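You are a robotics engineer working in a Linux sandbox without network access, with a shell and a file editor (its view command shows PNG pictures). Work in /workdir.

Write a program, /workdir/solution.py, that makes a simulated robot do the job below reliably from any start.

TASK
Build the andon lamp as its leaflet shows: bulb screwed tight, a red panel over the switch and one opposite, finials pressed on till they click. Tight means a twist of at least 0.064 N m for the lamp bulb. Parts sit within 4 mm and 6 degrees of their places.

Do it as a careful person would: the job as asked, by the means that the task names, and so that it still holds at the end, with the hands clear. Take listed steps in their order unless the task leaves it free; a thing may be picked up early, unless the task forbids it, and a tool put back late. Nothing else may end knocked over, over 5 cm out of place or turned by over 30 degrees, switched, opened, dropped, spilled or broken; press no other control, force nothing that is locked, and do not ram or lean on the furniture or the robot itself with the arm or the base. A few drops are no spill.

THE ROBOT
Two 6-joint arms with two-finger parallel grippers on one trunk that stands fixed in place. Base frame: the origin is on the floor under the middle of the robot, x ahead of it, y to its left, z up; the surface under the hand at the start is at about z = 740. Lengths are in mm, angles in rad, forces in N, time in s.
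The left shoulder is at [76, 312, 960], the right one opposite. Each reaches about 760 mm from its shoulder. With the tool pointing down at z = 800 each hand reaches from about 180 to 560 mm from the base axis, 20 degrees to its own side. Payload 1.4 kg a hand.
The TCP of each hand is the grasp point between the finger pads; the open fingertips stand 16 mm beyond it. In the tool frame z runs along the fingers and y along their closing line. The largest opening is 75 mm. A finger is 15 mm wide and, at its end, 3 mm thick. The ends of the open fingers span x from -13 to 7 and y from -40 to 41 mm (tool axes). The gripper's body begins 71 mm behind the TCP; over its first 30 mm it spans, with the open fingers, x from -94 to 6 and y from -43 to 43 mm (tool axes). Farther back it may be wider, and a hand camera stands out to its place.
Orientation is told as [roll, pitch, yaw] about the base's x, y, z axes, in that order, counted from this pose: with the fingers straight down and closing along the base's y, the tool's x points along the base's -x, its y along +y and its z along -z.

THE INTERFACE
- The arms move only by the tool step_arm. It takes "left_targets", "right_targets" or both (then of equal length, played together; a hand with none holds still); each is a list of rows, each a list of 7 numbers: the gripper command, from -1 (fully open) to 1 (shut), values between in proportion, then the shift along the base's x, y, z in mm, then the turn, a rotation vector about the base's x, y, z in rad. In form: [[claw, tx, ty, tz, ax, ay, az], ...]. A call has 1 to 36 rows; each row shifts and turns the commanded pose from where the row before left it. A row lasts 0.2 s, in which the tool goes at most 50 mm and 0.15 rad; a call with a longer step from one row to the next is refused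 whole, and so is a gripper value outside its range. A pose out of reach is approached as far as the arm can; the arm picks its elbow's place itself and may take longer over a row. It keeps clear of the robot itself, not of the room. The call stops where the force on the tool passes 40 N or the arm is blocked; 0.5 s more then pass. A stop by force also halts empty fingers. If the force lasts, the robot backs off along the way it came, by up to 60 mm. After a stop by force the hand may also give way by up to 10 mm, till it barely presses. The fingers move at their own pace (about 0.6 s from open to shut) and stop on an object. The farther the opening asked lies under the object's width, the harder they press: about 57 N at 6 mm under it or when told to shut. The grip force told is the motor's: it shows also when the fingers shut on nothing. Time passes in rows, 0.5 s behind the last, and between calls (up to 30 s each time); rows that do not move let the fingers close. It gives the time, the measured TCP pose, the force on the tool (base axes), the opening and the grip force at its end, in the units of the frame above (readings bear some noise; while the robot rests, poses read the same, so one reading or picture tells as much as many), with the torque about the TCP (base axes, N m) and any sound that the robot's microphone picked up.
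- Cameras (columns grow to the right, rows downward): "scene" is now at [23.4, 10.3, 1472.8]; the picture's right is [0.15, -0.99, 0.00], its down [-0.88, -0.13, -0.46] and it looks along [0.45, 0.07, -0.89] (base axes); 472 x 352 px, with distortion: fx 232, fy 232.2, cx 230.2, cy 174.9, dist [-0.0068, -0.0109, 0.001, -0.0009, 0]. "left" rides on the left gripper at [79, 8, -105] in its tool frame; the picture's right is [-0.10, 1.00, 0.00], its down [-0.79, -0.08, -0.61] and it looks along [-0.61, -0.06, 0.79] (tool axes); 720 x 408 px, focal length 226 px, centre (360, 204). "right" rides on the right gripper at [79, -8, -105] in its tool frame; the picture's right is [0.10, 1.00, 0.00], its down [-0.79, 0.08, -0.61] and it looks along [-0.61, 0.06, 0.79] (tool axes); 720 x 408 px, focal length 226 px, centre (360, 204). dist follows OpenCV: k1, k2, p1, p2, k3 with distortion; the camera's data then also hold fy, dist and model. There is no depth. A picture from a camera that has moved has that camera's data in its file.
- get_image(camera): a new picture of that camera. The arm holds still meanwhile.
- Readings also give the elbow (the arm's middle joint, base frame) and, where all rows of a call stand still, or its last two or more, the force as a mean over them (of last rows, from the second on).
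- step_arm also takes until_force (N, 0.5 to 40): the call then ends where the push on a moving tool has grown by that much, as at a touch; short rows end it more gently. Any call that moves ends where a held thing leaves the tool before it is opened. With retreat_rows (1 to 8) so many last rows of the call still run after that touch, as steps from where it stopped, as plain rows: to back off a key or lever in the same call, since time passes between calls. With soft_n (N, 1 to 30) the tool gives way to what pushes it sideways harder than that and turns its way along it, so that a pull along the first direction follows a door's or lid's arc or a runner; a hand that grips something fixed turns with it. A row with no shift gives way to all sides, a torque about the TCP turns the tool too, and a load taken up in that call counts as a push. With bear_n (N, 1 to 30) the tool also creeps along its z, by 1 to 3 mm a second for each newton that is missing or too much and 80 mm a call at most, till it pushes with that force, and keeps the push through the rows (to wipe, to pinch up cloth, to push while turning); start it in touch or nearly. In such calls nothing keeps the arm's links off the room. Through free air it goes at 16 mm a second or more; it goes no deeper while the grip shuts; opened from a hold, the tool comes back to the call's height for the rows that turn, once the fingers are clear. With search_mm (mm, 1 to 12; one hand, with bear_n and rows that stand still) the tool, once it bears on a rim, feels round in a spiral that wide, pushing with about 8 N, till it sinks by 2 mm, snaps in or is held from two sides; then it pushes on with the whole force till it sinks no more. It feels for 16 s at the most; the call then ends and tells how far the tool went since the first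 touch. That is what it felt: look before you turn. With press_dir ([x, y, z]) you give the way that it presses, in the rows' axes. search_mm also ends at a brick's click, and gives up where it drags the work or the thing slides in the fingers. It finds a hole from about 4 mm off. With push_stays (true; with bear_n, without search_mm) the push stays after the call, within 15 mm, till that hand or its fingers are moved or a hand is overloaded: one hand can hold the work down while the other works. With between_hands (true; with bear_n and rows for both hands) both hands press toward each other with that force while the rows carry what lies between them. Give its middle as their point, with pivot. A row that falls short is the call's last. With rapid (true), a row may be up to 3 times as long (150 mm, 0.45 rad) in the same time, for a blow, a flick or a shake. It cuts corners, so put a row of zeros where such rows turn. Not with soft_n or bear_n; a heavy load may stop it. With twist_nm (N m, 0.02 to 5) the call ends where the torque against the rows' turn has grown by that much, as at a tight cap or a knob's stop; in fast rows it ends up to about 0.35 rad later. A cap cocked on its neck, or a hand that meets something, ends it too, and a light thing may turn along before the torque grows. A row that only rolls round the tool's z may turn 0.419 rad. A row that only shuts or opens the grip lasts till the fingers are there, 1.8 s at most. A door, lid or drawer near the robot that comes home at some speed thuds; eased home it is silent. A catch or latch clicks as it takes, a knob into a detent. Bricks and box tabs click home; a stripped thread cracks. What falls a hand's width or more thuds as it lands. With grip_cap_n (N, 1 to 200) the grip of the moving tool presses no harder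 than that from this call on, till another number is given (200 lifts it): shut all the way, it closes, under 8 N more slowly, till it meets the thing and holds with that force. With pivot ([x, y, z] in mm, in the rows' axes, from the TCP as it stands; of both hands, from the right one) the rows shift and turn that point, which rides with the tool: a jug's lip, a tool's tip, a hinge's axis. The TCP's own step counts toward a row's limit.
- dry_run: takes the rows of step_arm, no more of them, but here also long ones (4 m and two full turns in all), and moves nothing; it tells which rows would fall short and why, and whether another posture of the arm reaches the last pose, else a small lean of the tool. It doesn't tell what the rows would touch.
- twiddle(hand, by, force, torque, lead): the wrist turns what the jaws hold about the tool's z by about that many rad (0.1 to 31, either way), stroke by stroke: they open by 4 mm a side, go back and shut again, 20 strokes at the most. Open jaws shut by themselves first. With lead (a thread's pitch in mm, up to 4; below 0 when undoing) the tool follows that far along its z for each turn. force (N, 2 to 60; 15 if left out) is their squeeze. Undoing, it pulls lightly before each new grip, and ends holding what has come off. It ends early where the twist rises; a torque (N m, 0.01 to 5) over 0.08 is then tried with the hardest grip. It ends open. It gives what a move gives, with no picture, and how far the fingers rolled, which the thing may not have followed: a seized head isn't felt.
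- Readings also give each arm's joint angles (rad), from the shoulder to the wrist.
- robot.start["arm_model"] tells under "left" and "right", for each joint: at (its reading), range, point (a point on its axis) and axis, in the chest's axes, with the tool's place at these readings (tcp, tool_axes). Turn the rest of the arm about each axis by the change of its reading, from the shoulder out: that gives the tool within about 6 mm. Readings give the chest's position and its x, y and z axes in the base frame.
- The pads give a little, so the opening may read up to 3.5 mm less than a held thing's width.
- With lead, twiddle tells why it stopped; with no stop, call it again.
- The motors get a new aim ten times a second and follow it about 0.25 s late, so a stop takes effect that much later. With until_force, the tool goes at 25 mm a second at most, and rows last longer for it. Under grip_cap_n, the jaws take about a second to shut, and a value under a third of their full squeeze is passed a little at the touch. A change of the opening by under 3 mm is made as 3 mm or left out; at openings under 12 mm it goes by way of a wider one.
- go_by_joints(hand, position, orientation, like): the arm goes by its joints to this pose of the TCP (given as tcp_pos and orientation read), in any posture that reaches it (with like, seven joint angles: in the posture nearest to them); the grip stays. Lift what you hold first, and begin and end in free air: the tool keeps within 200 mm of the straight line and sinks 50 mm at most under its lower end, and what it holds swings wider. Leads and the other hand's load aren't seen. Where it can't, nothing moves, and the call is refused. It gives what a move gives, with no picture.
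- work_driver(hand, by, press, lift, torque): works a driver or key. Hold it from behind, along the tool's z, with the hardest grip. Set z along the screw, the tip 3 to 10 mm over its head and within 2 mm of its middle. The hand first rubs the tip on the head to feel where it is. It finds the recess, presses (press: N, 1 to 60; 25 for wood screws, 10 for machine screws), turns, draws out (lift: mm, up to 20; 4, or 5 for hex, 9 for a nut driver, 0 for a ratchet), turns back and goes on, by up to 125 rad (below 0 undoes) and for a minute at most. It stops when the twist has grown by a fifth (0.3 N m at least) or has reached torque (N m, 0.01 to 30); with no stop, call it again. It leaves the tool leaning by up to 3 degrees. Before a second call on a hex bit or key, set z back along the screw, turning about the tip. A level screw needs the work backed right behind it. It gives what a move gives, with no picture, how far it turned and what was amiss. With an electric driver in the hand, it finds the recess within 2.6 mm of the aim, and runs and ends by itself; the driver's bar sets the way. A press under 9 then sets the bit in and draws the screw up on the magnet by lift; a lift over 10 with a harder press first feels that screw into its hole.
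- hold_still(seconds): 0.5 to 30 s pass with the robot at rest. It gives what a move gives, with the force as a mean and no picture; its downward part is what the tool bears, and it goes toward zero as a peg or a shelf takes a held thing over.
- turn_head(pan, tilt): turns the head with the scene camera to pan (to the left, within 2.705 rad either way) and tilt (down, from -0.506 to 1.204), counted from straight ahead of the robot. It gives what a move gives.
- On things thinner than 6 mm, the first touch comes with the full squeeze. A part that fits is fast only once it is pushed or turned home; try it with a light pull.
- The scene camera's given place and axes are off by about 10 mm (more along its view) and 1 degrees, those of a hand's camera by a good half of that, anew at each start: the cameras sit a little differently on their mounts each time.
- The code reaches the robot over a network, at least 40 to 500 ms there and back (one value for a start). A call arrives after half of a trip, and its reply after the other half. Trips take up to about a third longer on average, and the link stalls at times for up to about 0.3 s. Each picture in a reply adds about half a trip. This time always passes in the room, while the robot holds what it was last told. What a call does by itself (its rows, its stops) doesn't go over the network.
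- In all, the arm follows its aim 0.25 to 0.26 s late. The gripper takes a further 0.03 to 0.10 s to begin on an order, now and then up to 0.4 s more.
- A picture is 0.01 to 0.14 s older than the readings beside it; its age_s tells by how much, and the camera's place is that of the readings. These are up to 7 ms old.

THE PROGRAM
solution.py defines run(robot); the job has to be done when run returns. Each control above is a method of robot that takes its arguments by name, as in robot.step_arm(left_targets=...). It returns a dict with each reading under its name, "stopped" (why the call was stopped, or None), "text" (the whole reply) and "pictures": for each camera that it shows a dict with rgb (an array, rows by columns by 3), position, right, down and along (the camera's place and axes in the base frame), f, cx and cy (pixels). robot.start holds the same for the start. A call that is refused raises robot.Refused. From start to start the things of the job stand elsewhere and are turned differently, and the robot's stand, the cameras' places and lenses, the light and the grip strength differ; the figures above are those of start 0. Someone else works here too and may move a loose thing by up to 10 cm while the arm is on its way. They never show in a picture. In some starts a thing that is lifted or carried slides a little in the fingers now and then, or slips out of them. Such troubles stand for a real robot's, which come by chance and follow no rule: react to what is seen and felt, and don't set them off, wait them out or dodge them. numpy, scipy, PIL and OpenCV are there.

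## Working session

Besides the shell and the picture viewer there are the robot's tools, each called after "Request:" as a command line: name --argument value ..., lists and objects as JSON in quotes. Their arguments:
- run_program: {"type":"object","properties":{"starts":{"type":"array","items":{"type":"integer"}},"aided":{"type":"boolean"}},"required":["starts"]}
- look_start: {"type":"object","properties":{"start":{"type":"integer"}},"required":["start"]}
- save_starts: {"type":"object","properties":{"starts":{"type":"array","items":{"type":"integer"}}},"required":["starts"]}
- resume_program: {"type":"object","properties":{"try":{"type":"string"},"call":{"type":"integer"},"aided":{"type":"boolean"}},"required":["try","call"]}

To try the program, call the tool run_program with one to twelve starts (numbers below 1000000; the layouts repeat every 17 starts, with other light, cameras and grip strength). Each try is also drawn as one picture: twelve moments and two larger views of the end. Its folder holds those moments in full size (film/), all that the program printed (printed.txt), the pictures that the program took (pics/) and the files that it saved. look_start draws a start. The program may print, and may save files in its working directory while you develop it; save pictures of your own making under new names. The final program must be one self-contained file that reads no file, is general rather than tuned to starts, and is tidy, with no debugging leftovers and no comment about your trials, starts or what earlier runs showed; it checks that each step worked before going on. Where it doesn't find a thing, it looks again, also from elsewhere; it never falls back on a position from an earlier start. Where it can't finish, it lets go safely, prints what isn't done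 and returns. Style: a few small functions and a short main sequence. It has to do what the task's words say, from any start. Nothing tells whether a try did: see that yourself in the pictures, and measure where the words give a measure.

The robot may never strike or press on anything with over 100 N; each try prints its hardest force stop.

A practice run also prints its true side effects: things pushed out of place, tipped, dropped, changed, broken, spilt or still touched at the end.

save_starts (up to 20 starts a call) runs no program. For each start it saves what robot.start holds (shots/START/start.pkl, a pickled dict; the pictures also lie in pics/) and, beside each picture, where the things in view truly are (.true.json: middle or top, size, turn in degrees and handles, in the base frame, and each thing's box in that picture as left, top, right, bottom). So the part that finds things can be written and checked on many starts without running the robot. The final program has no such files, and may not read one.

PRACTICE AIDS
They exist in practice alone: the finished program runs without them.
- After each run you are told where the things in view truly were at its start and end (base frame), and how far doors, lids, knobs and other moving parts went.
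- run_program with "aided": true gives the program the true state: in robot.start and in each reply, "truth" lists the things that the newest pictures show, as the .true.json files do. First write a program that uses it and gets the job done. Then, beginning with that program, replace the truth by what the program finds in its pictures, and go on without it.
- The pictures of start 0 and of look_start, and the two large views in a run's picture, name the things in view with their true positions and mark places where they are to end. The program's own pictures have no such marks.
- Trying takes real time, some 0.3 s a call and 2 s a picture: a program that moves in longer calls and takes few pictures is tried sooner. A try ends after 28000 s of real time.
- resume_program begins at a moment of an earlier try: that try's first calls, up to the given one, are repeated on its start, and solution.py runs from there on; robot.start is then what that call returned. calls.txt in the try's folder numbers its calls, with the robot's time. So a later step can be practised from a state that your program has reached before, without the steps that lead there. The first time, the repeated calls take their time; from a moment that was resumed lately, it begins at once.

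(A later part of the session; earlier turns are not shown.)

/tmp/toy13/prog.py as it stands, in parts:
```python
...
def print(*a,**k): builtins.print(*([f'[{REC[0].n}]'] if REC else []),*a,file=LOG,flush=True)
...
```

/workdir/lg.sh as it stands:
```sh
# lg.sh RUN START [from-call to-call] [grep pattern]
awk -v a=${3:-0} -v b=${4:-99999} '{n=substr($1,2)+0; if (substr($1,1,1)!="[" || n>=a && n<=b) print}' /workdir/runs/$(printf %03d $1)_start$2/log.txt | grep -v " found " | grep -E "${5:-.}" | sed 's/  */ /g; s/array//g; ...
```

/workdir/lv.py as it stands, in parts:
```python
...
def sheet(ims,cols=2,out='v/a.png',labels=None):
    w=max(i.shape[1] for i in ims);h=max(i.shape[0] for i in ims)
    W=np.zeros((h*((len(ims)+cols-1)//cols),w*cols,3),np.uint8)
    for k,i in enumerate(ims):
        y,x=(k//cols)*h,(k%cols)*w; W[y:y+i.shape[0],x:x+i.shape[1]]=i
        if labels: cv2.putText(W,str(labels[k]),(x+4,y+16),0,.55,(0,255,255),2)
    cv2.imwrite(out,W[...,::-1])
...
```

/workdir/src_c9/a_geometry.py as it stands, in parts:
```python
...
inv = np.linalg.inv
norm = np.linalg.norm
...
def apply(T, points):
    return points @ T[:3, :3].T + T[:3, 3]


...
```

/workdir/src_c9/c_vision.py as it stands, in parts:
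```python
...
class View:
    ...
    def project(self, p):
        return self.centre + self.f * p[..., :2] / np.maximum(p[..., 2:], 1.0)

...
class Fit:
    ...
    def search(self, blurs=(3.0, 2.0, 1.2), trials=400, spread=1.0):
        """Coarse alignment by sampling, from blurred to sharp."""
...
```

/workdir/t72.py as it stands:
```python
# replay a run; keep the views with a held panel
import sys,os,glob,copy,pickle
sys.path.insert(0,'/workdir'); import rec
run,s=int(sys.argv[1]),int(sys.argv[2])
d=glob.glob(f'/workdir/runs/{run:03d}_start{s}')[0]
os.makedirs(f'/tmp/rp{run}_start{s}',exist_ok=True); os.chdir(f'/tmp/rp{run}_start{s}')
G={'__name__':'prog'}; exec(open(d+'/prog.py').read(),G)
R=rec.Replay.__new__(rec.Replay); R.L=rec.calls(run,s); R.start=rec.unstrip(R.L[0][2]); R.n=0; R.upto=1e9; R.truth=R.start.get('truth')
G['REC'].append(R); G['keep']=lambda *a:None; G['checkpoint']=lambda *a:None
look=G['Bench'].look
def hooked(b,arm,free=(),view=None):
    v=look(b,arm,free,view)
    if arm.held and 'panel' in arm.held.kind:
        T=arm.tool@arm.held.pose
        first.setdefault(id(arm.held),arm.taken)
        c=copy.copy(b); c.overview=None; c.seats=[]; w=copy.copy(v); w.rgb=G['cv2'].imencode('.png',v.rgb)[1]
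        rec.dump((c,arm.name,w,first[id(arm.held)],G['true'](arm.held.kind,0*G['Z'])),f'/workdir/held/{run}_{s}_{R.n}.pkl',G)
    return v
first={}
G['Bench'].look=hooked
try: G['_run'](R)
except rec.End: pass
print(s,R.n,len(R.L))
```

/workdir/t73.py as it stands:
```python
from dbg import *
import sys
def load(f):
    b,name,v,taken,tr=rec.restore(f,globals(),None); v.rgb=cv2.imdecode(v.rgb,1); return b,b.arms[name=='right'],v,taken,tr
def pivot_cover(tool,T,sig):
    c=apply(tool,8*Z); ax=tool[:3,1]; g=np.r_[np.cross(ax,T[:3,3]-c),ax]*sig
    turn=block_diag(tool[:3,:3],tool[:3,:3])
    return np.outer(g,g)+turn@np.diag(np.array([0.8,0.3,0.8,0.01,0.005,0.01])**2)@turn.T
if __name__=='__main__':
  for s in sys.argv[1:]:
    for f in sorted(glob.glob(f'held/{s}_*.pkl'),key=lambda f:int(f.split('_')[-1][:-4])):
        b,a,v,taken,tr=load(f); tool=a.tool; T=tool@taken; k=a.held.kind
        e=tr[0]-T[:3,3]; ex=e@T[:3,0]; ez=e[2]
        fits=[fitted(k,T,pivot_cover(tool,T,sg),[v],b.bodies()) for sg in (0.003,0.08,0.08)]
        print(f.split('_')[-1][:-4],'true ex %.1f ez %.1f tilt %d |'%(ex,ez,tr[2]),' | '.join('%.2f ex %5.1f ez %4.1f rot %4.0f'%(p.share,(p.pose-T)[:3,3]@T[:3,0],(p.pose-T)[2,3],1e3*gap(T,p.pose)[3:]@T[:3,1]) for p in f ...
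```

```bash
cd /workdir && W=170 ./lg.sh 25 81 450 475 "in |down|over" | tail -n 12; echo; W=170 ./lg.sh 25 84 420 441 "in |down|over" | tail -n 10; echo;  W=170 ./lg.sh 25 86 415 434 "in |down|over" | tail -n 10; echo; for s in 82 83 90 91 93 94; do echo "== $s"; awk '/== .*panel/{p=1} /== .*rail/{p=0} p' runs/025_start$s/log.txt | grep -E "\] +(in|down) " | sed 's/np.float64//g; s/array//g; s/  */ /g' | cut -c1-70 | head -n 9; done
```

```text
[453] over 0.38 (np.float64(0.32), 343) [16.1 0.8 -5.1 4.7 -4.6 14.2] lamp [0.1 3.3 11.1] seat [-0.2 -0.5] [0.0, 0.61] (([0.3, 37.4, 36.6]), -89.0, 52)
[455] over 0.47 (np.float64(0.47), 288) [-0.6 0.1 -1.2 -0.4 16.7 -11.9] lamp [0.5 3 7.5] seat [-0.2 -0.8] [0.0, 0.61] (([-0.9, 37.5, 36.5]), -88.0, 52)
[458] in [5.1 -5.9 10.2 -36.3 -61.6 -1.4] [2.2 -0.4 10.2] [70 6 9]
[462] over 0.42 (np.float64(0.38), 464) [14.5 -1.2 7.2 -5.8 -15 3.5] lamp [0.3 2.1 6] seat [-0.3 -0.9] [0.0, 0.58] (([1.6, 37.2, 36.9]), -91.0, 53)
[464] over 0.47 (np.float64(0.41), 281) [-1.2 1.5 0.2 3.8 -1.9 -16.1] lamp [0.3 2.3 6.4] seat [-0.2 -0.8] [0.0, 0.55] (([-0.3, 37.7, 35.9]), -90.0, 52)
[467] in [1.5 2.5 -22.5 17 1.6 1.1] [0 0.3 1.2] [20 -4 -1]
[468] down [6.9 1.9 47.6 -7.4 -7.9 9.9] 0.5 [1.9 -0.5 -1.2] [-11 6 -16] 
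[469] down [7.3 -1.3 30.2 3.1 -22 -4.8] 0.5 [0.7 0.2 0.4] [-2 -3 -6] 
[470] down [8.8 -1.5 12.3 -1.8 -24.2 -3.4] 0.5 [1 -1.2 0] [-5 -5 -6] 
[471] down [8.6 -0.1 -6.6 1.2 -24.7 -0.6] 0.5 [-1.8 0.3 -0.1] [-9 -10 -9] 

[420] over 0.53 (np.float64(0.51), 828) [14.1 -0.5 0.1 3.7 4.8 4.8] lamp [-45.4 0.4 33.8] seat [-0.2 -0.6] [0.0, 0.52] (([-0.3, 3.8, 1.8]), -88.0, 4)
[422] over 0.53 (np.float64(0.53), 852) [0.9 0.9 0.1 -4.6 -7.7 0.3] lamp [-45.3 0.4 34.3] seat [-0.1 -0.6] [0.0, 0.52] (([0.4, 4.2, 0.8]), -88.0, 4)
[424] in [-1.3 -0.6 -3.9 -13.9 -10.7 -1.5] [2 0 7.7] [45 17 8]
[428] over 0.47 (np.float64(0.5), 812) [12.9 0.1 -1.6 7.5 13.4 3.2] lamp [-45.2 0.5 35.6] seat [-0.2 -0.7] [0.0, 0.62] (([0.3, 4.3, 1.1]), -88.0, 4)
[430] over 0.54 (np.float64(0.53), 919) [0.1 0.7 1.1 -6.8 -5.3 -5.4] lamp [-45.2 0.5 35.5] seat [-0.3 -0.7] [0.0, 0.44] (([-0.4, 4 , 1.8]), -88.0, 4)
[433] in [-10.9 5.5 -19 22.8 43.7 -16.7] [2.3 -1.3 1.5] [1 3 -1]
[434] down [-10.9 5.9 41.5 18.5 37.9 -16.1] 0.5 [-0.2 -0.3 -0.9] [0 2 -3] 
[435] down [-9.6 1 31.3 -4.8 27 -18] 0.5 [3.3 0.5 4.4] [35 4 6] 
[436] down [-9.9 3 28.8 0.8 14.9 -13.1] 2.5 [-3.1 0.5 6.3] [48 -1 7] 
[437] down [-10.3 4.6 27.8 10.7 14.4 -14.6] 4.5 [-2.3 -0.4 8.6] [63 6 7] 

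[415] over 0.58 (np.float64(0.71), 441) [2.2 0.9 3.8 7.7 -10.6 0.7] lamp [-37.8 3.9 -48.9] seat [0.2 0.3] [0.79, 0.0] (([0.8, -0.6, -1.5]), -93.0, 1)
[420] over 0.5 (np.float64(0.61), 441) [13.2 -3.7 -12.6 -6.6 14.7 -9.3] lamp [-38.7 2.8 -52.4] seat [0.2 0.2] [0.54, 0.0] (([1.8, 0.1, -0.9]), -93.0, 1)
[422] over 0.55 (np.float64(0.66), 400) [1.4 -0.5 -1.6 -3.9 13.8 3.1] lamp [-38.3 2.9 -52.6] seat [0.2 0.2] [0.63, 0.0] (([0.6, 0.3, -0.9]), -93.0, 1)
[425] in [-14.6 -9.9 -25.8 -39.4 64.3 -4.7] [4.6 1.3 2.5] [-5 6 1]
[426] down [-13.9 -8.5 40.4 -27.1 44.9 -1.9] 0.5 [-3.1 -0.4 -1] [-1 -3 -4] stops so far: 1, the hardest at 40 N
[427] down [-14.8 -11.1 22 -32.8 48.8 -4.1] 0.5 [-1.4 -0.1 -1] [-7 1 -3] stops so far: 1, the hardest at 40 N
[428] down [-10.4 -3.4 15.1 0.4 24.1 7.4] 0.5 [-2.1 -0.1 1.2] [-13 2 3] stops so far: 1, the hardest at 40 N
[429] down [-11.1 -1.3 9.9 -3.1 22.7 10.1] 2.5 [-2.6 0.4 3.6] [-22 6 3] stops so far: 1, the hardest at 40 N
[430] down [-10.8 -2.1 7.6 -13 19.8 3.9] 4.5 [-0.7 0.9 7.3] [-34 10 -1] stops so far: 1, the hardest at 40 N

== 82
[333] in [ -0.8 -1. -24.5 -16.4 15.1 -1.1] [-1.4 -0.6 -1.1] [-2. -2. -
[334] down [-0.2 0.2 40. -8.6 5.6 0.6] 0.5 [-3.6 -1.3 -1.4] [-2. -5. -
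[335] down [-0.3 -1.6 21.4 -9.6 4.5 -2. ] 0.5 [0.6 0.1 0.3] [-3. -2. -
[336] down [ 0.6 -1. 5. -9.7 -2. -1. ] 0.5 [ 1.3 0.8 -0.2] [-6. 5. -1.
[337] down [ 0.3 0.1 -0.4 -2.5 2.6 -3.8] 0.5 [ 0.8 -0.9 1.6] [-3. 7. 5
[357] in [ -1.4 2.8 -15.7 7.7 6. 4.3] [ 1.1 -1.2 1.3] [4. 2. 1.]
[358] down [-0.1 0.8 43.3 2.2 -1. 2.6] 0.5 [ 0. -0.1 -0.1] [-3. 1. 0.]
[359] down [-0.3 0. 27.7 -3.5 -2.3 -0.7] 0.5 [-2.4 1. -1.3] [ 1. -7. 0
[360] down [-0.1 0.1 14.8 -4.5 -2.4 2.2] 0.5 [-3.3 1.6 -1. ] [-1. -3. 
== 83
[311] in [ -0.7 1.6 -19.3 7.7 11.4 -1.4] [3.1 0.8 1. ] [1. 3. 1.]
[312] down [-1.4 0.1 43.6 2.7 3.3 -3.7] 0.5 [ 1.2 -0.1 0.3] [3. 6. 1.]
[313] down [-0.8 -1.2 28.7 -5.5 -1.3 -6.5] 0.5 [ 0.6 0.3 -0.7] [ 1. 2.
[314] down [-0.9 -0.9 12.5 -2.4 1.3 -4.4] 0.5 [ 1.6 0. -0.4] [-2. 1. 1
[315] down [-0.3 0.3 0.1 -1.6 -3.6 -4.5] 0.5 [ 3. -0.9 0.5] [-1. 10. 4
[333] in [ 0.1 1.9 -16.3 1.3 3.4 5.9] [2. 0.4 1.3] [ 4. 5. -1.]
[334] down [-1.1 -0.1 44.1 -1.6 1.8 -2.1] 0.5 [ 1.2 -1.5 0. ] [-1. 1. 
[335] down [ 0.1 0.6 30.7 -4.7 0.2 1. ] 0.5 [ 0.7 -0.3 1. ] [1. 4. 1.]
[336] down [-0.2 -0. 17. -6.6 0.1 2. ] 0.5 [0.3 0.2 0.2] [ 2. -1. 1.] 
== 90
[407] in [ -0.6 -2.4 -22.4 -7.8 17.3 -3.4] [-0.6 0. 0.2] [ 1. -2. -5.]
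[408] down [-0.2 -0.4 44.2 -0.9 1.4 -1. ] 0.5 [1.7 0.6 0.3] [-3. 1. 1.
[409] down [-0.7 -1.2 29.6 -5. 3.2 -2.5] 0.5 [-1.8 0.5 -1.2] [1. 0. 2.
[410] down [-0.7 -0.6 13.7 -9.1 0. -1.2] 0.5 [1.7 0.8 0.2] [-3. 0. 1.]
[411] down [-0. -1. -0.5 -0.9 2.6 -3.5] 0.5 [-1.3 -0.6 0.8] [1. 1. 3.]
[431] in [ -1. 0.9 -19.2 16.4 9.5 0.8] [ 2.1 -2.4 1.7] [6. 0. 0.]
[432] down [-1.2 -0. 46.1 0.1 -0.6 -3.3] 0.5 [ 1.8 -1.5 0.9] [ 2. 0. -
[433] down [-0.9 0.4 32. 0.2 -0.5 -1.3] 0.5 [ 2.3 -1.8 0.6] [4. 5. 1.]
[434] down [-0.7 0.3 18.2 0.1 -0.6 -3.3] 0.5 [ 1. -0.3 0.8] [4. 2. 5.]
== 91
[389] in [ -2.1 1.8 -21.1 8.2 15.3 5.7] [3.7 0.2 2.2] [2. 4. 2.]
[390] down [-1.1 0.7 40.6 1.5 3.5 2.3] 0.5 [-1.6 0.1 -0.9] [ 1. -2. 1.
[391] down [-1.2 -1.5 26.1 -2.3 5.1 2.1] 0.5 [-1.1 0. -0.3] [-2. 2. -1
[392] down [-0.4 -0.1 10.4 -1.7 2.6 4.2] 0.5 [-0.2 -0.8 0.2] [1. 5. 0.
[393] down [-0. -1. -0.6 -7.7 3.4 4.5] 0.5 [-0.8 1.3 1.4] [11. -2. -1.
[411] in [ 2.8 -1.6 -1.3 -28.3 -27.8 2. ] [-0.9 1.9 3.8] [-8. 4. 0.]
[419] in [ -1.1 2.3 -15.4 3. 7.8 0.3] [ 1.1 -1.1 0.5] [ 4. 4. -3.]
[420] down [ 0.5 0.9 46.2 0.5 0.5 0.1] 0.5 [0.2 0.3 0.4] [ 2. -1. 2.] 
[421] down [-0.8 -0.2 29.6 -2.4 1.5 -2.3] 0.5 [-0.8 -0.7 -1.8] [-7. -3
== 93
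[403] in [ -1.7 -3.7 -18.7 -11.5 17. -6.8] [-3. -1.3 -0.6] [ 4. -7. 0.
[404] down [-0.3 -1.7 47.2 -2.1 3.5 -4.8] 0.5 [2. 1.6 0.1] [-2. -3. 1.
[405] down [-1. -2.6 32.7 -6.6 5.4 -6.1] 0.5 [ 0.2 -0.5 0.7] [-2. 2. 6
[406] down [-0. -2.7 20.5 -2.5 5.7 -9.1] 0.5 [ 0.2 -0.1 0.8] [-3. 0. 0
[425] in [ -0.5 -0.2 -16.3 5. 3.2 0.1] [-1.2 0.5 -0.1] [-1. -3. -3.]
[426] down [-0.3 0.4 45.3 -0.3 -3.7 -2.4] 0.5 [0.9 0.3 0.8] [ 0. 4. -2
[427] down [-0.3 0.5 30.9 -4.3 -1.8 0.9] 0.5 [0.1 0. 0.4] [0. 0. 5.] 
[428] down [-0.4 0.3 17.5 -2.1 -1.1 2.4] 0.5 [ 1.1 -0.4 0.4] [ 2. -1. 
[429] down [-0.7 0.4 3.1 -4.3 -3.7 1.8] 0.5 [-0.5 -0.9 2.1] [ 1. 0. -3
== 94
[398] in [ 5.3 1. -0.7 17.4 -29.5 -0.8] [-4.3 -2.3 0.7] [-12. 1. -2.]
[406] in [ 1.6 0.1 -0.9 14.2 -21.4 2.5] [-2. -1.2 1.5] [-16. -1. -5.]
[415] in [ -0.6 -1.1 -22.7 -17.4 18.1 -7.1] [5.2 2.5 0.9] [-1. 0. 4.]
[416] down [ 0.3 -0.5 49.6 4.5 -7.3 1.9] 0.5 [2.6 1.3 0.2] [-1. 2. 2.]
[417] down [ -1.4 -1.3 34. -10. -8.2 -1.3] 2.5 [-1.1 0.4 0.4] [14. -6.
[418] down [ -0.5 -0.4 17.6 -10.1 -5.5 -5.9] 2.5 [2.6 1.8 0.3] [ 4. -1
[419] down [-0.6 -0.4 2.5 -4.7 -4.4 0.7] 2.5 [ 0.3 0.4 -0.7] [ 8. -7. 
[420] down [-0.8 -0.8 -0.1 -6.9 -8.1 -4.6] 2.5 [-0.5 1. 0.5] [ 9. -8. 
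[440] in [ -0.8 2.3 -15.1 3.4 6.3 3.1] [0.8 0.5 0.3] [-2. 1. 0.]
```

```bash
cd /workdir && for d in runs/02[2-6]_start*; do awk -v d=$d '/== .*panel|== trials/{p=1} /== .*rail/{p=0} p && /\] +over/{print d, $0}' $d/log.txt; done | sed 's/np.float64//g; s/array//g; s/  */ /g' | python -c "
import sys,re
import numpy as np
Z=[]
for l in sys.stdin:
    m=re.search(r'\(\(\[([^\]]*)\]\), [-\d.]+, (\d+)\)',l)
    if m:
        e=[float(x) for x in m.group(1).split(',')]
        Z.append(e)
        if e[2]<-2.5 and abs(e[0])<20: print(l.split()[0],l.split()[1],e,m.group(2))
print(len(Z))
"
```

```text
runs/022_start52 [309] [-2.4, 1.6, -4.2] 1
runs/023_start68 [306] [0.5, -5.0, -3.7] 4
runs/023_start68 [317] [-0.1, -5.0, -3.3] 3
runs/023_start68 [319] [0.5, -5.2, -2.9] 4
runs/023_start68 [325] [0.2, -4.9, -3.0] 4
runs/023_start68 [327] [0.5, -4.6, -2.7] 4
runs/023_start68 [334] [-0.1, -5.3, -3.9] 4
runs/023_start68 [336] [0.1, -5.2, -3.2] 4
runs/023_start68 [342] [0.3, -5.5, -3.3] 4
runs/023_start68 [344] [0.3, -5.0, -3.5] 4
runs/023_start68 [351] [0.4, -5.8, -3.5] 4
runs/023_start68 [353] [0.4, -5.0, -2.8] 4
runs/023_start68 [360] [0.8, -5.8, -2.8] 4
runs/023_start68 [362] [0.6, -5.6, -3.9] 3
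runs/023_start68 [369] [-0.1, -3.9, -3.0] 5
runs/023_start68 [371] [0.1, -4.2, -3.5] 4
runs/023_start68 [384] [0.4, -4.9, -3.2] 4
runs/023_start68 [386] [0.5, -4.2, -4.1] 5
runs/023_start68 [398] [0.3, -4.9, -3.3] 4
runs/023_start68 [400] [-0.1, -5.2, -3.4] 4
runs/023_start68 [406] [0.9, -4.0, -3.3] 4
runs/023_start68 [408] [0.5, -5.0, -2.9] 4
runs/023_start68 [420] [0.1, -4.0, -3.0] 4
runs/023_start68 [422] [0.3, -4.2, -3.5] 4
runs/023_start79 [360] [4.3, -0.4, -8.1] 0
runs/023_start79 [362] [4.1, -0.3, -8.1] 2
runs/023_start79 [373] [3.8, -0.9, -8.6] 2
runs/023_start79 [375] [4.4, -0.7, -8.4] 2
runs/023_start79 [381] [4.9, -0.2, -8.3] 2
runs/023_start79 [383] [3.8, -0.5, -8.0] 2
runs/023_start79 [390] [4.0, -0.3, -7.6] 1
runs/023_start79 [392] [3.4, 0.0, -8.0] 3
runs/023_start79 [404] [3.7, 0.1, -8.1] 4
runs/023_start79 [406] [4.3, -0.4, -8.5] 2
runs/023_start79 [413] [2.9, -0.6, -8.7] 5
runs/023_start79 [415] [3.2, -0.2, -8.7] 2
runs/023_start79 [428] [2.9, 0.0, -8.8] 5
runs/023_start79 [430] [3.9, -0.3, -8.1] 3
runs/023_start79 [437] [1.6, -0.4, -9.0] 7
runs/023_start79 [439] [2.3, -0.2, -8.0] 3
runs/023_start79 [451] [1.8, -0.2, -8.2] 4
runs/023_start79 [453] [2.1, -0.7, -8.1] 2
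runs/023_start79 [464] [2.6, -0.2, -7.5] 3
runs/023_start79 [466] [1.8, -0.2, -8.2] 5
runs/023_start79 [473] [1.9, -0.2, -7.6] 8
runs/023_start79 [475] [1.4, -0.5, -8.3] 5
runs/023_start79 [482] [-4.7, 0.4, -6.3] 11
runs/023_start79 [484] [-5.5, -0.3, -6.8] 11
runs/023_start79 [491] [-5.2, 1.1, -6.6] 11
runs/023_start79 [493] [-5.2, 0.7, -6.3] 12
runs/023_start79 [500] [-5.5, 0.3, -6.6] 12
runs/023_start79 [502] [-4.4, -0.0, -6.3] 11
runs/023_start79 [509] [-5.7, 1.1, -6.8] 12
runs/023_start79 [511] [-4.7, 1.1, -6.3] 11
runs/023_start79 [518] [-6.0, 0.0, -6.1] 12
runs/023_start79 [520] [-5.9, 0.5, -5.5] 11
runs/023_start79 [527] [-5.8, 0.3, -6.0] 12
runs/023_start79 [529] [-5.8, 0.1, -6.5] 12
runs/023_start79 [535] [-5.6, 0.3, -5.8] 12
runs/023_start79 [537] [-5.4, 1.3, -5.8] 12
runs/023_start79 [544] [-5.9, 1.3, -6.1] 12
runs/023_start79 [546] [-6.3, 0.2, -6.6] 12
runs/023_start79 [552] [-5.8, 0.4, -5.4] 12
runs/023_start79 [554] [-5.4, 0.0, -5.7] 12
runs/025_start81 [507] [-0.1, -2.0, -10.1] 3
runs/025_start81 [509] [0.3, -1.8, -9.1] 4
runs/025_start81 [516] [0.4, -2.2, -9.0] 3
runs/025_start81 [518] [-0.1, -2.3, -9.4] 3
runs/025_start81 [525] [-0.2, -2.1, -9.7] 3
runs/025_start81 [527] [0.5, -2.6, -9.4] 4
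runs/025_start81 [533] [0.5, -2.2, -9.7] 3
runs/025_start81 [535] [0.6, -2.1, -9.6] 4
runs/025_start81 [542] [0.5, -2.2, -8.5] 3
runs/025_start81 [544] [0.3, -2.0, -9.6] 3
runs/025_start84 [468] [0.7, -2.6, -4.9] 2
runs/025_start84 [470] [0.6, -2.0, -5.5] 2
runs/025_start84 [476] [0.3, -2.3, -4.8] 3
runs/025_start84 [478] [0.2, -2.4, -4.9] 2
runs/025_start84 [485] [0.3, -2.7, -4.7] 3
runs/025_start84 [487] [0.2, -2.7, -5.5] 2
619
```

```bash
cd /workdir && cat /tmp/a.txt /tmp/b.txt; export OMP_NUM_THREADS=1; cat > t74.py <<'E'
from t73 import *
ims=[]
for f in sys.argv[1:]:
    b,a,v,taken,tr=load(f'held/{f}.pkl'); im=np.ascontiguousarray(v.rgb); s=2
    im=cv2.resize(im,None,fx=s,fy=s,interpolation=cv2.INTER_CUBIC)
    P=apply(inv(a.mount)@taken,np.array([(x,y,z) for x in (-49.5,49.5) for y in (-2,2) for z in (-62,62)]))
    for p in P:
        if p[2]>5: cv2.circle(im,tuple(int(u) for u in (v.project(p)+.5)*s),3,(0,255,0),-1)
    ims.append(im[:,520:920]); print(np.round(apply(taken,np.array([(x,0,z) for x in (-49.5,49.5) for z in (-62,62)]))))
sheet(ims,3)
E
python t74.py 28_81_129 28_81_283 28_84_185 2>&1 | tail -n 14; ls held | grep _84_ | head -3
```

```text
81 288 289
91 391 392
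 [-29.   0.  28.]
 [130.   0.  32.]
 [ 35.   0. -48.]]
Traceback (most recent call last):
  File "/workdir/t74.py", line 4, in <module>
    b,a,v,taken,tr=load(f'held/{f}.pkl'); im=np.ascontiguousarray(v.rgb); s=2
                   ~~~~^^^^^^^^^^^^^^^^^
  File "/workdir/t73.py", line 4, in load
    b,name,v,taken,tr=rec.restore(f,globals(),None); v.rgb=cv2.imdecode(v.rgb,1); return b,b.arms[name=='right'],v,taken,tr
                      ~~~~~~~~~~~^^^^^^^^^^^^^^^^^^
  File "/workdir/rec.py", line 40, in restore
    obj,G['RANDOM'].bit_generator.state=U(open(path,'rb')).load(); return obj
                                          ~~~~^^^^^^^^^^^
FileNotFoundError: [Errno 2] No such file or directory: 'held/28_84_185.pkl'
```

```bash
cd /workdir && export OMP_NUM_THREADS=1; python t74.py 28_81_129 28_81_283 28_91_235 2>&1 | tail -n 14; ps aux | grep t72 | head
```

```text
[[ 66.   0. 108.]
 [-29.   0.  28.]
 [130.   0.  32.]
 [ 35.   0. -48.]]
[[ 66.   0. 108.]
 [-29.   0.  28.]
 [130.   0.  32.]
 [ 35.   0. -48.]]
[[ 66.   0. 108.]
 [-29.   0.  28.]
 [130.   0.  32.]
 [ 35.   0. -48.]]
agent     1774  0.0  0.0   7696  3292 ?        S    00:26   0:00 timeout 900 python t72.py 28 84
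agent     1778  0.0  0.0   7696  3288 ?        S    00:28   0:00 timeout 900 python t72.py 28 86
agent     2073  0.0  0.0   4320  2684 ?        S    00:31   0:00 grep t72
```

View /workdir/v/a.png

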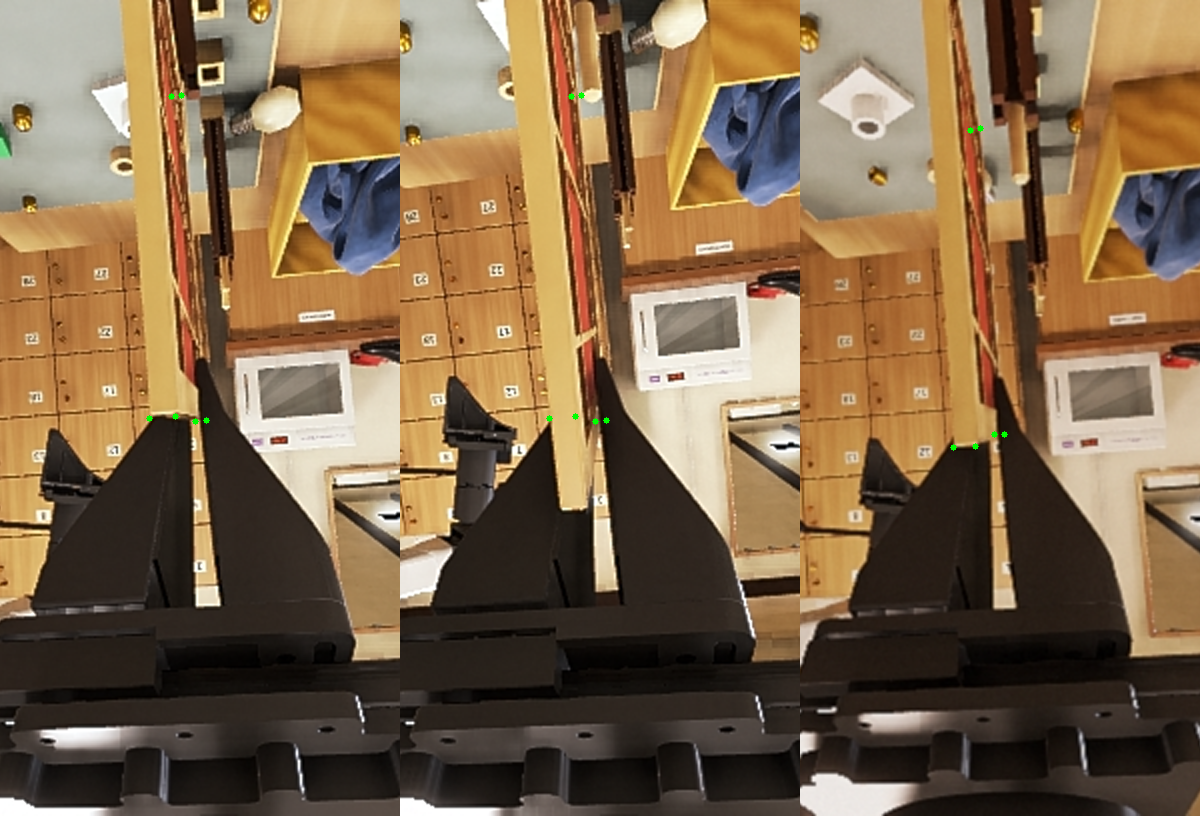

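```bash
cd /workdir; for d in runs/02[3-8]_start*; do grep -B1 "do not get round" $d/log.txt | grep "at grasp" | sed "s|^|$d |" ; done | sed 's/np.float64//g; s/array//g; s/  */ /g' | cut -c6-150; cat > t75.py <<'E'
import glob,re,numpy as np
A=[]
for f in glob.glob('runs/02[3-8]_start*/log.txt'):
    for l in open(f):
        m=re.search(r'at grasp \[([^\]]*)\]',l)
        if m: A.append([float(x) for x in m.group(1).split()])
A=np.array(A); n=np.linalg.norm(A[:,:3],axis=1); print(len(A),np.percentile(n,[25,50,75,90,95,98]),A.std(0),A.mean(0))
E
python t75.py
```

```text
023_start73 [832] at grasp [ 8.6 -2.4 15.5 -24.7 -40.2 -1.9] [0.9 0.8 2.6] (([0.5, 0.4, 1.4]), -69.0, 0)
023_start79 [76] at grasp [ 0.7 -2.1 5.5 -9.5 -3. 0.1] [-0.2 1.6 0.8] (([ 0. , -0.2, -0.8]), 92.0, 0)
025_start80 [135] at grasp [-3.5 0.4 -7.1 4. 8.3 -1. ] [ 0.9 0.1 -0.5] 
025_start80 [157] at grasp [ 3.3 0.3 7. -8.4 -11.2 4.4] [-8.2 3. 0.7] (([-289. , -192.9, 11. ]), 70.0, 0)
025_start80 [172] at grasp [ 3. -1.4 10.4 -9.9 -11.7 5.2] [-0.3 0.2 0.6] (([ 0.9, 0.5, -0.2]), 80.0, 0)
025_start80 [183] at grasp [ 5.2 -0.6 2.9 -4.3 -17.3 1.3] [ 5.8 -3.2 1.9] (([ 1.9, -0.4, 0.5]), 80.0, 0)
025_start80 [196] at grasp [ 5.2 -1.4 3.6 -8. -14.7 -0.5] [ 6.4 -3.9 0.7] (([ 1.3, -0.5, 0.2]), 80.0, 0)
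025_start80 [207] at grasp [ 0.8 -0.2 4.6 -7.2 -11.8 0.8] [-3.2 2. 0.8] (([ 1.4, -0.4, 0.1]), 80.0, 0)
025_start83 [492] at grasp [ 1.5 -1.7 7.5 -12.1 -7.6 -1.2] [-3.9 5.4 0.1] (([ 27.2, 240.9, 183.9]), 160.0, 0)
025_start86 [94] at grasp [-1.7 -0.8 -1.1 -1. 4.7 1.8] [-0.6 0.8 -1.2] (([ 1.6, 0.1, -1.4]), 91.0, 37)
025_start86 [111] at grasp [ 1. -1.8 3.6 1.1 -0.1 0.2] [-6. 3.8 0.9] (([0.6, 0.6, 0.6]), 89.0, 37)
025_start86 [128] at grasp [-0.5 -0.2 -2.2 1.4 0.8 -1.9] [-0.1 1.3 -0.1] (([1.3, 0.6, 0.7]), 89.0, 37)
025_start90 [597] at grasp [ 1.3 1.2 5.2 9.6 -4.6 0.3] [-3.8 -3.3 -2.6] (([-276.6, -67.2, -195.9]), -128.0, 90)
025_start90 [688] at grasp [ 2.5 -1.3 5.7 -5.4 -3.5 0.3] [ 0.5 -0.2 1.4] (([-0.2, 0.1, 0.1]), -128.0, 90)
025_start91 [112] at grasp [ 3.9 1.8 6.2 7.6 -13.7 -3.6] [ 1.7 1.9 -0.1] (([ 0.5, 0.1, -0.6]), -71.0, 104)
025_start93 [155] at grasp [ 2.5 -0.8 5.5 -6.7 -5.2 0.3] [-0.8 1.7 0. ] (([-0.3, -0.2, -0.4]), 61.0, 0)
025_start96 [602] at grasp [ 3.7 1.4 6.3 13.7 -10.2 -7.3] [ 0.6 -1.2 2.6] (([285.7, 57.4, 196.2]), 31.0, 0)
025_start96 [615] at grasp [ 5.6 2.4 10.7 11.8 -14.5 -7.5] [ 1.4 -0.4 4.7] (([285.4, 56.8, 196. ]), 31.0, 0)
026_start69 [94] at grasp [ 0.5 -1.1 4.9 -4.5 -5.5 -1. ] [-1. -0.5 -1.3] (([0.7, 0.1, 0.1]), 91.0, 38)
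026_start69 [124] at grasp [ 1.1 -0.3 6.5 -7.9 -6.2 -0.2] [-6. 2.7 0.2] (([ 0.8, -1.2, 0. ]), 41.0, 0)
026_start80 [113] at grasp [-2.3 0.1 -6.3 1.6 12.4 -0.8] [ 0.2 -0.9 -0.6] 
026_start80 [131] at grasp [ 1.6 -1. 7.7 -8.5 -13.8 -2.6] [ 5. -1.9 -0.3] (([-199.7, -201.1, 11.1]), 151.0, 0)
026_start94 [169] at grasp [ -2.3 -2.7 -4.9 -10.6 2.6 1.9] [ 0.9 -0.6 -0.8] (([0.1, 0.5, 0.1]), -90.0, 2)
028_start86 [89] at grasp [ 0.3 -0.4 2.1 -0.9 -1.4 1. ] [-0.4 0.6 0.2] (([ 0.1, -0.3, 1.4]), 91.0, 37)
028_start91 [83] at grasp [ 1.3 0.6 2.4 3.1 -3.8 3.1] [-0.8 -0.5 0.4] (([ 1.3, -0. , 0.1]), -71.0, 104)
028_start91 [113] at grasp [ 1.4 2.3 7.9 8.9 -10.4 5.2] [-2.9 -1.7 -0.1] (([ 1.2, 0.3, -0. ]), -71.0, 104)
593 [1.06301458 1.58113883 2.46981781 3.90604258 5.38586519 6.61655697] [1.63825361 0.99404284 2.92956762 4.82444324 7.38074661 2.93693974] [ 0.01602024  0.00758853  0.41821248  0.11332209 -0.80657673  0.18836425]
```

```bash
cd /workdir && cat src/d_kinematics.py | head -80; cat t66.py; cat x6.py | head -40
```

```text
# ---------------------------------------------------------------- kinematics

LOWEST = np.array([-2.583, -1.536, 0.035, -1.536, 0.035, -2.059])
HIGHEST = np.array([3.019, 2.059, 3.054, 1.536, 3.107, 2.059])
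UPPER_ARM, FOREARM, FOREARM_BEND, WRIST = 264.0, 252.24, 0.2402, 74.0
TOOL_DOWN = np.diag([-1.0, 1, -1, 1])
FLANGE = TOOL_DOWN @ pose([44, 0, 166.3])


def spin(axis, angle):
    """Turns about a coordinate axis, for any array of angles."""
    i, j = (axis + 1) % 3, (axis + 2) % 3
    T = np.tile(np.eye(4), np.shape(angle) + (1, 1))
    T[..., i, i] = T[..., j, j] = np.cos(angle)
    T[..., j, i], T[..., i, j] = np.sin(angle), -np.sin(angle)
    return T


def links(side, q):
    """Poses of forearm, wrist and tool in the robot's frame, for joint angles q[..., 6]."""
    q = np.moveaxis(q, -1, 0)
    shoulder = pose([60, 300 * side, 960]) @ spin(2, -side * q[0]) @ pose(20 * X) @ spin(1, q[1])
    forearm = shoulder @ pose(UPPER_ARM * Z) @ spin(1, q[2] - np.pi / 2)
    wrist = forearm @ pose([245, 0, 60]) @ spin(1, q[3] - np.pi / 2) @ pose(-WRIST * Z)
    return forearm, wrist, wrist @ spin(0, side * (q[4] - np.pi / 2)) @ spin(2, side * q[5]) @ FLANGE


def joint_angles(side, T):
    """Joint angles for tool poses T[..., 4, 4]; out of reach, the arm comes out stretched."""
    wrist = T @ inv(FLANGE)
    x, y, z = np.moveaxis(wrist[..., :3, 3] - [60, 300 * side, 960], -1, 0)
    heading = np.arctan2(y, x)
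    R = spin(2, -heading) @ wrist
    pitch, roll = np.arctan2(R[..., 0, 2], R[..., 2, 2]), np.arctan2(R[..., 1, 0], R[..., 1, 1])
    lean = -np.arcsin(np.clip(R[..., 1, 2], -1, 1))
    out, up = np.hypot(x, y) - 20 + WRIST * np.sin(pitch), z + WRIST * np.cos(pitch)
    span = np.hypot(out, up)
    bend = np.arccos(np.clip((span ** 2 - UPPER_ARM ** 2 - FOREARM ** 2) / (2 * UPPER_ARM * FOREARM), -1, 1))
    shoulder = np.arctan2(out, up) - np.arctan2(FOREARM * np.sin(bend), UPPER_ARM + FOREARM * np.cos(bend))
    elbow = bend + FOREARM_BEND
    return np.stack([-side * heading, shoulder, elbow, pitch - shoulder - elbow + np.pi,
                     side * lean + np.pi / 2, side * roll], -1)


def reach_left(q):
    """How far joint angles lie inside their limits, and from the stretched elbow, in rad."""
    return np.minimum(np.minimum(q - LOWEST, HIGHEST - q).min(-1), 0.5 * (q[..., 2] - FOREARM_BEND - 0.15))
from dbg import *
C=rec.calls(25,94); b,seats=restore(25,94,483,C); b.seats=seats
p=[t for t in b.things if t.kind=='cream panel' and not t.seated][0]; print(p.pose[:3,3],p.lift)
h=grasps('cream panel'); tool=p.pose@h['tool']; ok=tool[:,2,2]<.05; h,tool=h[ok],tool[ok]; ob=b.obstacles([p])
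for arm in b.arms:
    back=-h['approach']; q,reach=arm.angles(np.stack([tool,tool@slid(back/2,Z),tool@slid(back,Z),raised(tool,15),raised(tool,30)]))
    lee=np.multiply.outer([[1],[1],[1],[1],[1]],LEEWAY); r=reach_left(q-lee).min(0); good=(reach>-1).all(0)
    room=arm_clearance(arm,np.nan_to_num(q).reshape(-1,6),ob,17).reshape(5,-1).min(0)
    for k in np.flatnonzero(good&(r>-.1)&(abs(h['middle'][:,0])<1)&(h['middle'][:,2]>50))[::2]: print(arm.name,np.degrees(np.arctan2(tool[k,1,2],-tool[k,2,2])).round(),np.sign(tool[k,0,1]),q[:,k,3].max().round(2),'%.2f'%r[k],room[k].round(1))
print(LOWEST,HIGHEST*100)

def run(robot):
    import pickle
    arms = [Arm(robot, "left"), Arm(robot, "right")]
    for arm in arms: arm.claw = 0.6; arm.move([PARKED])
    P = np.array([0.6, 1.7, -1.2, 1.2, 1, 0.9]) / 1000; short = [20, -17, 14, -11, 8, -5, 2, 0]; long = [20, -20, 19, -18, 17, -15, 13, -11, 8, -5, 2, 0]
    J2 = lambda k: P * [1, k, 1, 1, 1, 1]
    V = dict(S0=np.outer(short, P), S1=np.outer(short, J2(1.35)), S2=np.outer(short, P * [1, 1, -0.85, -1, 1, 1]), S3=np.outer(long, P),
             S4=np.outer([14, 14, -13, -13, 11, 11, -9, -9, 6, -3, 0], P), S5=np.outer(long, J2(1.35)),
             F0=14 * P, F1=14 * J2(1.45), F2=14 * J2(1.85), F3=14 * J2(1.45) * [1, 1, -0.85, -1, 1, 1])
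    out = []
    for arm, home in zip(arms, ([0.33, 0.73, 0.7, 1.29, 0.73, -0.99], [0.5, 0.78, 0.9, 0.5, 0.6, -0.55])):
        arm.move([np.array(home)]); aim = arm.aim
        for rep in range(2):
            d = np.array([0.03, 0.06, 0.05, 0.04, 0.04, 0.04]) * [1, 1, (1, -1)[rep], (-1, 1)[rep], 1, 1]
            for name, v in V.items():
                for s in (1, -1):
                    path = [aim + s * d * k for k in (0.4, 0.8, 1, 1)]
                    if name[0] == 'S': path += [aim + s * d * k for k in (0.7, 0.35, 0.1, 0)] + list(aim + v)
                    else: path += [aim + s * d * max(0, 1 - r / 8) + (-1) ** r * min(1, (13 - r) / 4) * v for r in range(1, 14)]
                    try: arm.play(path)
                    except Setback as e: print('setback', e); arm.move([aim]); continue
                    out.append((arm.side, rep, name, s, d, arm.q - aim, gap(links(arm.side, aim)[2], links(arm.side, arm.q)[2])))
        arm.move([PARKED])
    pickle.dump(out, open('shake.pkl', 'wb'))
```

```bash
cd /workdir && cat src/f_room.py | head -120; grep -n "def ground" -A10 src/*.py; grep -n "def skin" -A14 src/*.py; ls runs/025_start80/state*
```

```text
# ---------------------------------------------------------------- keeping clear

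ROOMY = 32.0
LEVER = np.array([400, 400, 300, 200, 200, 100])
TRUNK = Shape(box("black", (-200, 147), 832, (600, 852)) + box("black", (-60, 75), 110, (852, 1600))
              + [block for y, half in itertools.product((300, -300), ((45, 28), (28, 45)))
                 for block in placed(box("black", 2 * half[0], 2 * half[1], (852, 975)), pose([60, y, 0]))])
OPEN_HAND = Shape(placed(finger_solids(1, False), pose(37.5 * Y)) + placed(finger_solids(-1, False), pose(-37.5 * Y)))
LIMBS = [Shape(box("white", (0, 245), 80, (-35, 100))),
         Shape(box("black", (-35, 40), 70, (-32, 40)) + box("black", (-35, 40), 90, (40, 108))
               + box("black", (40, 95), 62, (-31, 45)))]


@functools.cache
def skin(shape, spacing):
    """Points spread over the faces of a body."""
    points = []
    for _, corners in shape.solids:
        for triangle in corners[ConvexHull(corners).simplices]:
            n = int(norm(triangle - np.roll(triangle, 1, 0), axis=1).max() / spacing * 2) + 1
            points.append([(i, j, n - i - j) for i in range(n + 1) for j in range(n + 1 - i)] @ triangle / n)
    points = np.concatenate(points)
    outermost = points[np.argsort(-norm(points - points.mean(0), axis=1))]
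    return outermost[np.unique(outermost // spacing, axis=0, return_index=True)[1]]


@functools.cache
def patches(shape, spacing):
    """The skin of a body in bunches of 16 neighbouring points."""
    bunches, ready = [skin(shape, spacing)], []
    while bunches:
        p = bunches.pop()
        if len(p) <= 16:
            ready.append(np.resize(p, (16, 3)))
        else:
            bunches += np.array_split(p[np.argsort(p[:, np.ptp(p, axis=0).argmax()])], 2)
    return np.array(ready)


class Obstacles:
    """Bodies in the world, each of their solids taken as a block."""

    def __init__(self, bodies, roomy=16.0):
        self.roomy = roomy
        self.into = np.array([pose(-c.mean(0)) @ inv(T) for shape, T in bodies for c in shape.corners])
        self.half = np.concatenate([np.ptp(shape.corners, axis=1) / 2 for shape, _ in bodies])

    @staticmethod
    def distance(local, half):
        out = abs(local) - half
        return norm(np.maximum(out, 0), axis=-1) + np.minimum(out.max(-1), 0)

    def gaps(self, points):
        """Distance from each point to the nearest block."""
        return functools.reduce(np.minimum, (self.distance(apply(T, points), half)
                                             for T, half in zip(self.into, self.half)))

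    def clearance(self, shape, poses, spacing, berth=0.0):
        """Free room round a body at each of its poses, less the berth it needs, as far as it matters."""
        points = patches(shape, spacing)
        centres = points.mean(1)
        radii, middle = norm(points - centres[:, None], axis=2).max(1), centres.mean(0)
        local = self.into @ poses[:, None]
        bound = norm(points - middle, axis=2).max() + berth + self.roomy
        which, block = np.nonzero(self.distance(apply_each(local, middle), self.half) < bound)
        local, half = local[which, block, :3].transpose(0, 2, 1), self.half[block, None]
        pair, patch = np.nonzero(self.distance(centres @ local[:, :3] + local[:, 3:], half) < radii + berth + self.roomy)
        near = self.distance(points[patch] @ local[pair, :3] + local[pair, 3:], half[pair]).min(1)
        room = np.full(len(poses), self.roomy)
        np.minimum.at(room, which[pair], near - berth)
        return room


def arm_clearance(arm, q, obstacles, width, load=None):
    """Free room round the arm at joint angles q[n]; load is (shape, pose in the tool's frame)."""
    forearm, wrist, tool = np.moveaxis(arm.frames(q), 1, 0)
    parts = [(finger, tool @ slid(s * width / 2, Y), 4, 0) for finger, s in zip(arm.fingers, (1, -1))]
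    parts += [(arm.palm, tool, 8, 2), (HEEL, tool, 10, 0), (MOTOR, tool, 10, 3), (BRACKET, tool, 8, 3)]
    parts += [(load[0], tool @ load[1], 6, 0)] if load else []
    limbs = [(shape, T, 16, 6) for shape, T in zip(LIMBS, (forearm, wrist))]
    trunk, told = Obstacles([(TRUNK, np.eye(4))]), links(arm.side, q)[2]
    own = [(OPEN_HAND, told, 12, 28), (MOTOR, told, 16, 12), (BRACKET, told, 16, 0)]
    own += [(load[0], told @ load[1], 12, 10)] if load else []
    refused = [norm((q - bad) * LEVER, axis=1) / 4 - 10 for bad in arm.refused]
    return np.min([obstacles.clearance(*part) for part in parts + limbs]
                  + [2 * trunk.clearance(*part) for part in own] + refused, axis=0)


def way_up(arm, q, clearance):
    """Joint angles that lead from q up and out into the open, step by step."""
    way = [q]
    for stride in (15, 20, 25, 30, 40, 50, 60, 70):
        steps = way[-1] + stride * unit(RANDOM.normal([0, -0.7, -0.3, 0, 0, 0], 1, (50, 6))) / LEVER
        room = clearance(np.r_[steps, (steps + way[-1]) / 2]).reshape(2, -1)
        downward, height = arm.frames(steps)[:, 2, 2, 2:].T
        worth = room.min(0) + room[0] + height.clip(None, 430) - 80 * downward + 1000 * reach_left(steps).clip(None, 0.04)
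        way.append(steps[worth.argmax()])
    return way[1:]


def shortest_way(nodes, free):
    """The shortest chain of free steps from the first node to the second, or None."""
    cost, known = norm((nodes[:, None] - nodes) * LEVER, axis=2) + 60, set()
    for _ in range(150):
        _, following = dijkstra(cost, indices=1, return_predecessors=True)
        way = [0]
        while way[-1] not in (1, -9999):
            way.append(following[way[-1]])
        if way[-1] != 1:
            break
        for a, b in sorted(zip(way, way[1:]), key=lambda pair: cost[pair]):
            if (a, b) not in known and not free(nodes[a], nodes[b]):
                cost[[a, b]] *= 1.03
                cost[a, b] = cost[b, a] = np.inf
                break
            known.add((a, b))
        else:
            return list(nodes[way[1:]])
src/h_find.py:5:def ground(points):
src/h_find.py-6-    """Height of the board or the table under points."""
src/h_find.py-7-    x, y = points[..., 0], points[..., 1]
src/h_find.py-8-    return np.where((x > FELT[0][0] - 3) & (x < FELT[0][1] + 3) & (abs(y) < FELT[1][1] + 3), 0.0, TABLE_TOP)
src/h_find.py-9-
src/h_find.py-10-
src/h_find.py-11-def floor_grid(bench, step, centre, radius):
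src/h_find.py-12-    """Points just over the places round a centre where a part may lie."""
src/h_find.py-13-    points = np.mgrid[-270:235:step, -540:600:step, 0:1].reshape(3, -1).T.astype(float)
src/h_find.py-14-    points = points[norm(points[:, :2] - centre[:2], axis=1) < radius]
src/h_find.py-15-    points[:, 2] = ground(points) + 10
src/f_room.py:17:def skin(shape, spacing):
src/f_room.py-18-    """Points spread over the faces of a body."""
src/f_room.py-19-    points = []
src/f_room.py-20-    for _, corners in shape.solids:
src/f_room.py-21-        for triangle in corners[ConvexHull(corners).simplices]:
src/f_room.py-22-            n = int(norm(triangle - np.roll(triangle, 1, 0), axis=1).max() / spacing * 2) + 1
src/f_room.py-23-            points.append([(i, j, n - i - j) for i in range(n + 1) for j in range(n + 1 - i)] @ triangle / n)
src/f_room.py-24-    points = np.concatenate(points)
src/f_room.py-25-    outermost = points[np.argsort(-norm(points - points.mean(0), axis=1))]
src/f_room.py-26-    return outermost[np.unique(outermost // spacing, axis=0, return_index=True)[1]]
src/f_room.py-27-
src/f_room.py-28-
src/f_room.py-29-@functools.cache
src/f_room.py-30-def patches(shape, spacing):
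src/f_room.py-31-    """The skin of a body in bunches of 16 neighbouring points."""
runs/025_start80/state10.pkl
runs/025_start80/state226.pkl
runs/025_start80/state244.pkl
runs/025_start80/state273.pkl
runs/025_start80/state379.pkl
runs/025_start80/state399.pkl
runs/025_start80/state416.pkl
runs/025_start80/state433.pkl
runs/025_start80/state448.pkl
runs/025_start80/state472.pkl
runs/025_start80/state496.pkl
runs/025_start80/state517.pkl
runs/025_start80/state545.pkl
runs/025_start80/state563.pkl
runs/025_start80/state598.pkl
runs/025_start80/state653.pkl
runs/025_start80/state695.pkl
runs/025_start80/state732.pkl
runs/025_start80/state771.pkl
runs/025_start80/state822.pkl
runs/025_start80/state98.pkl
```

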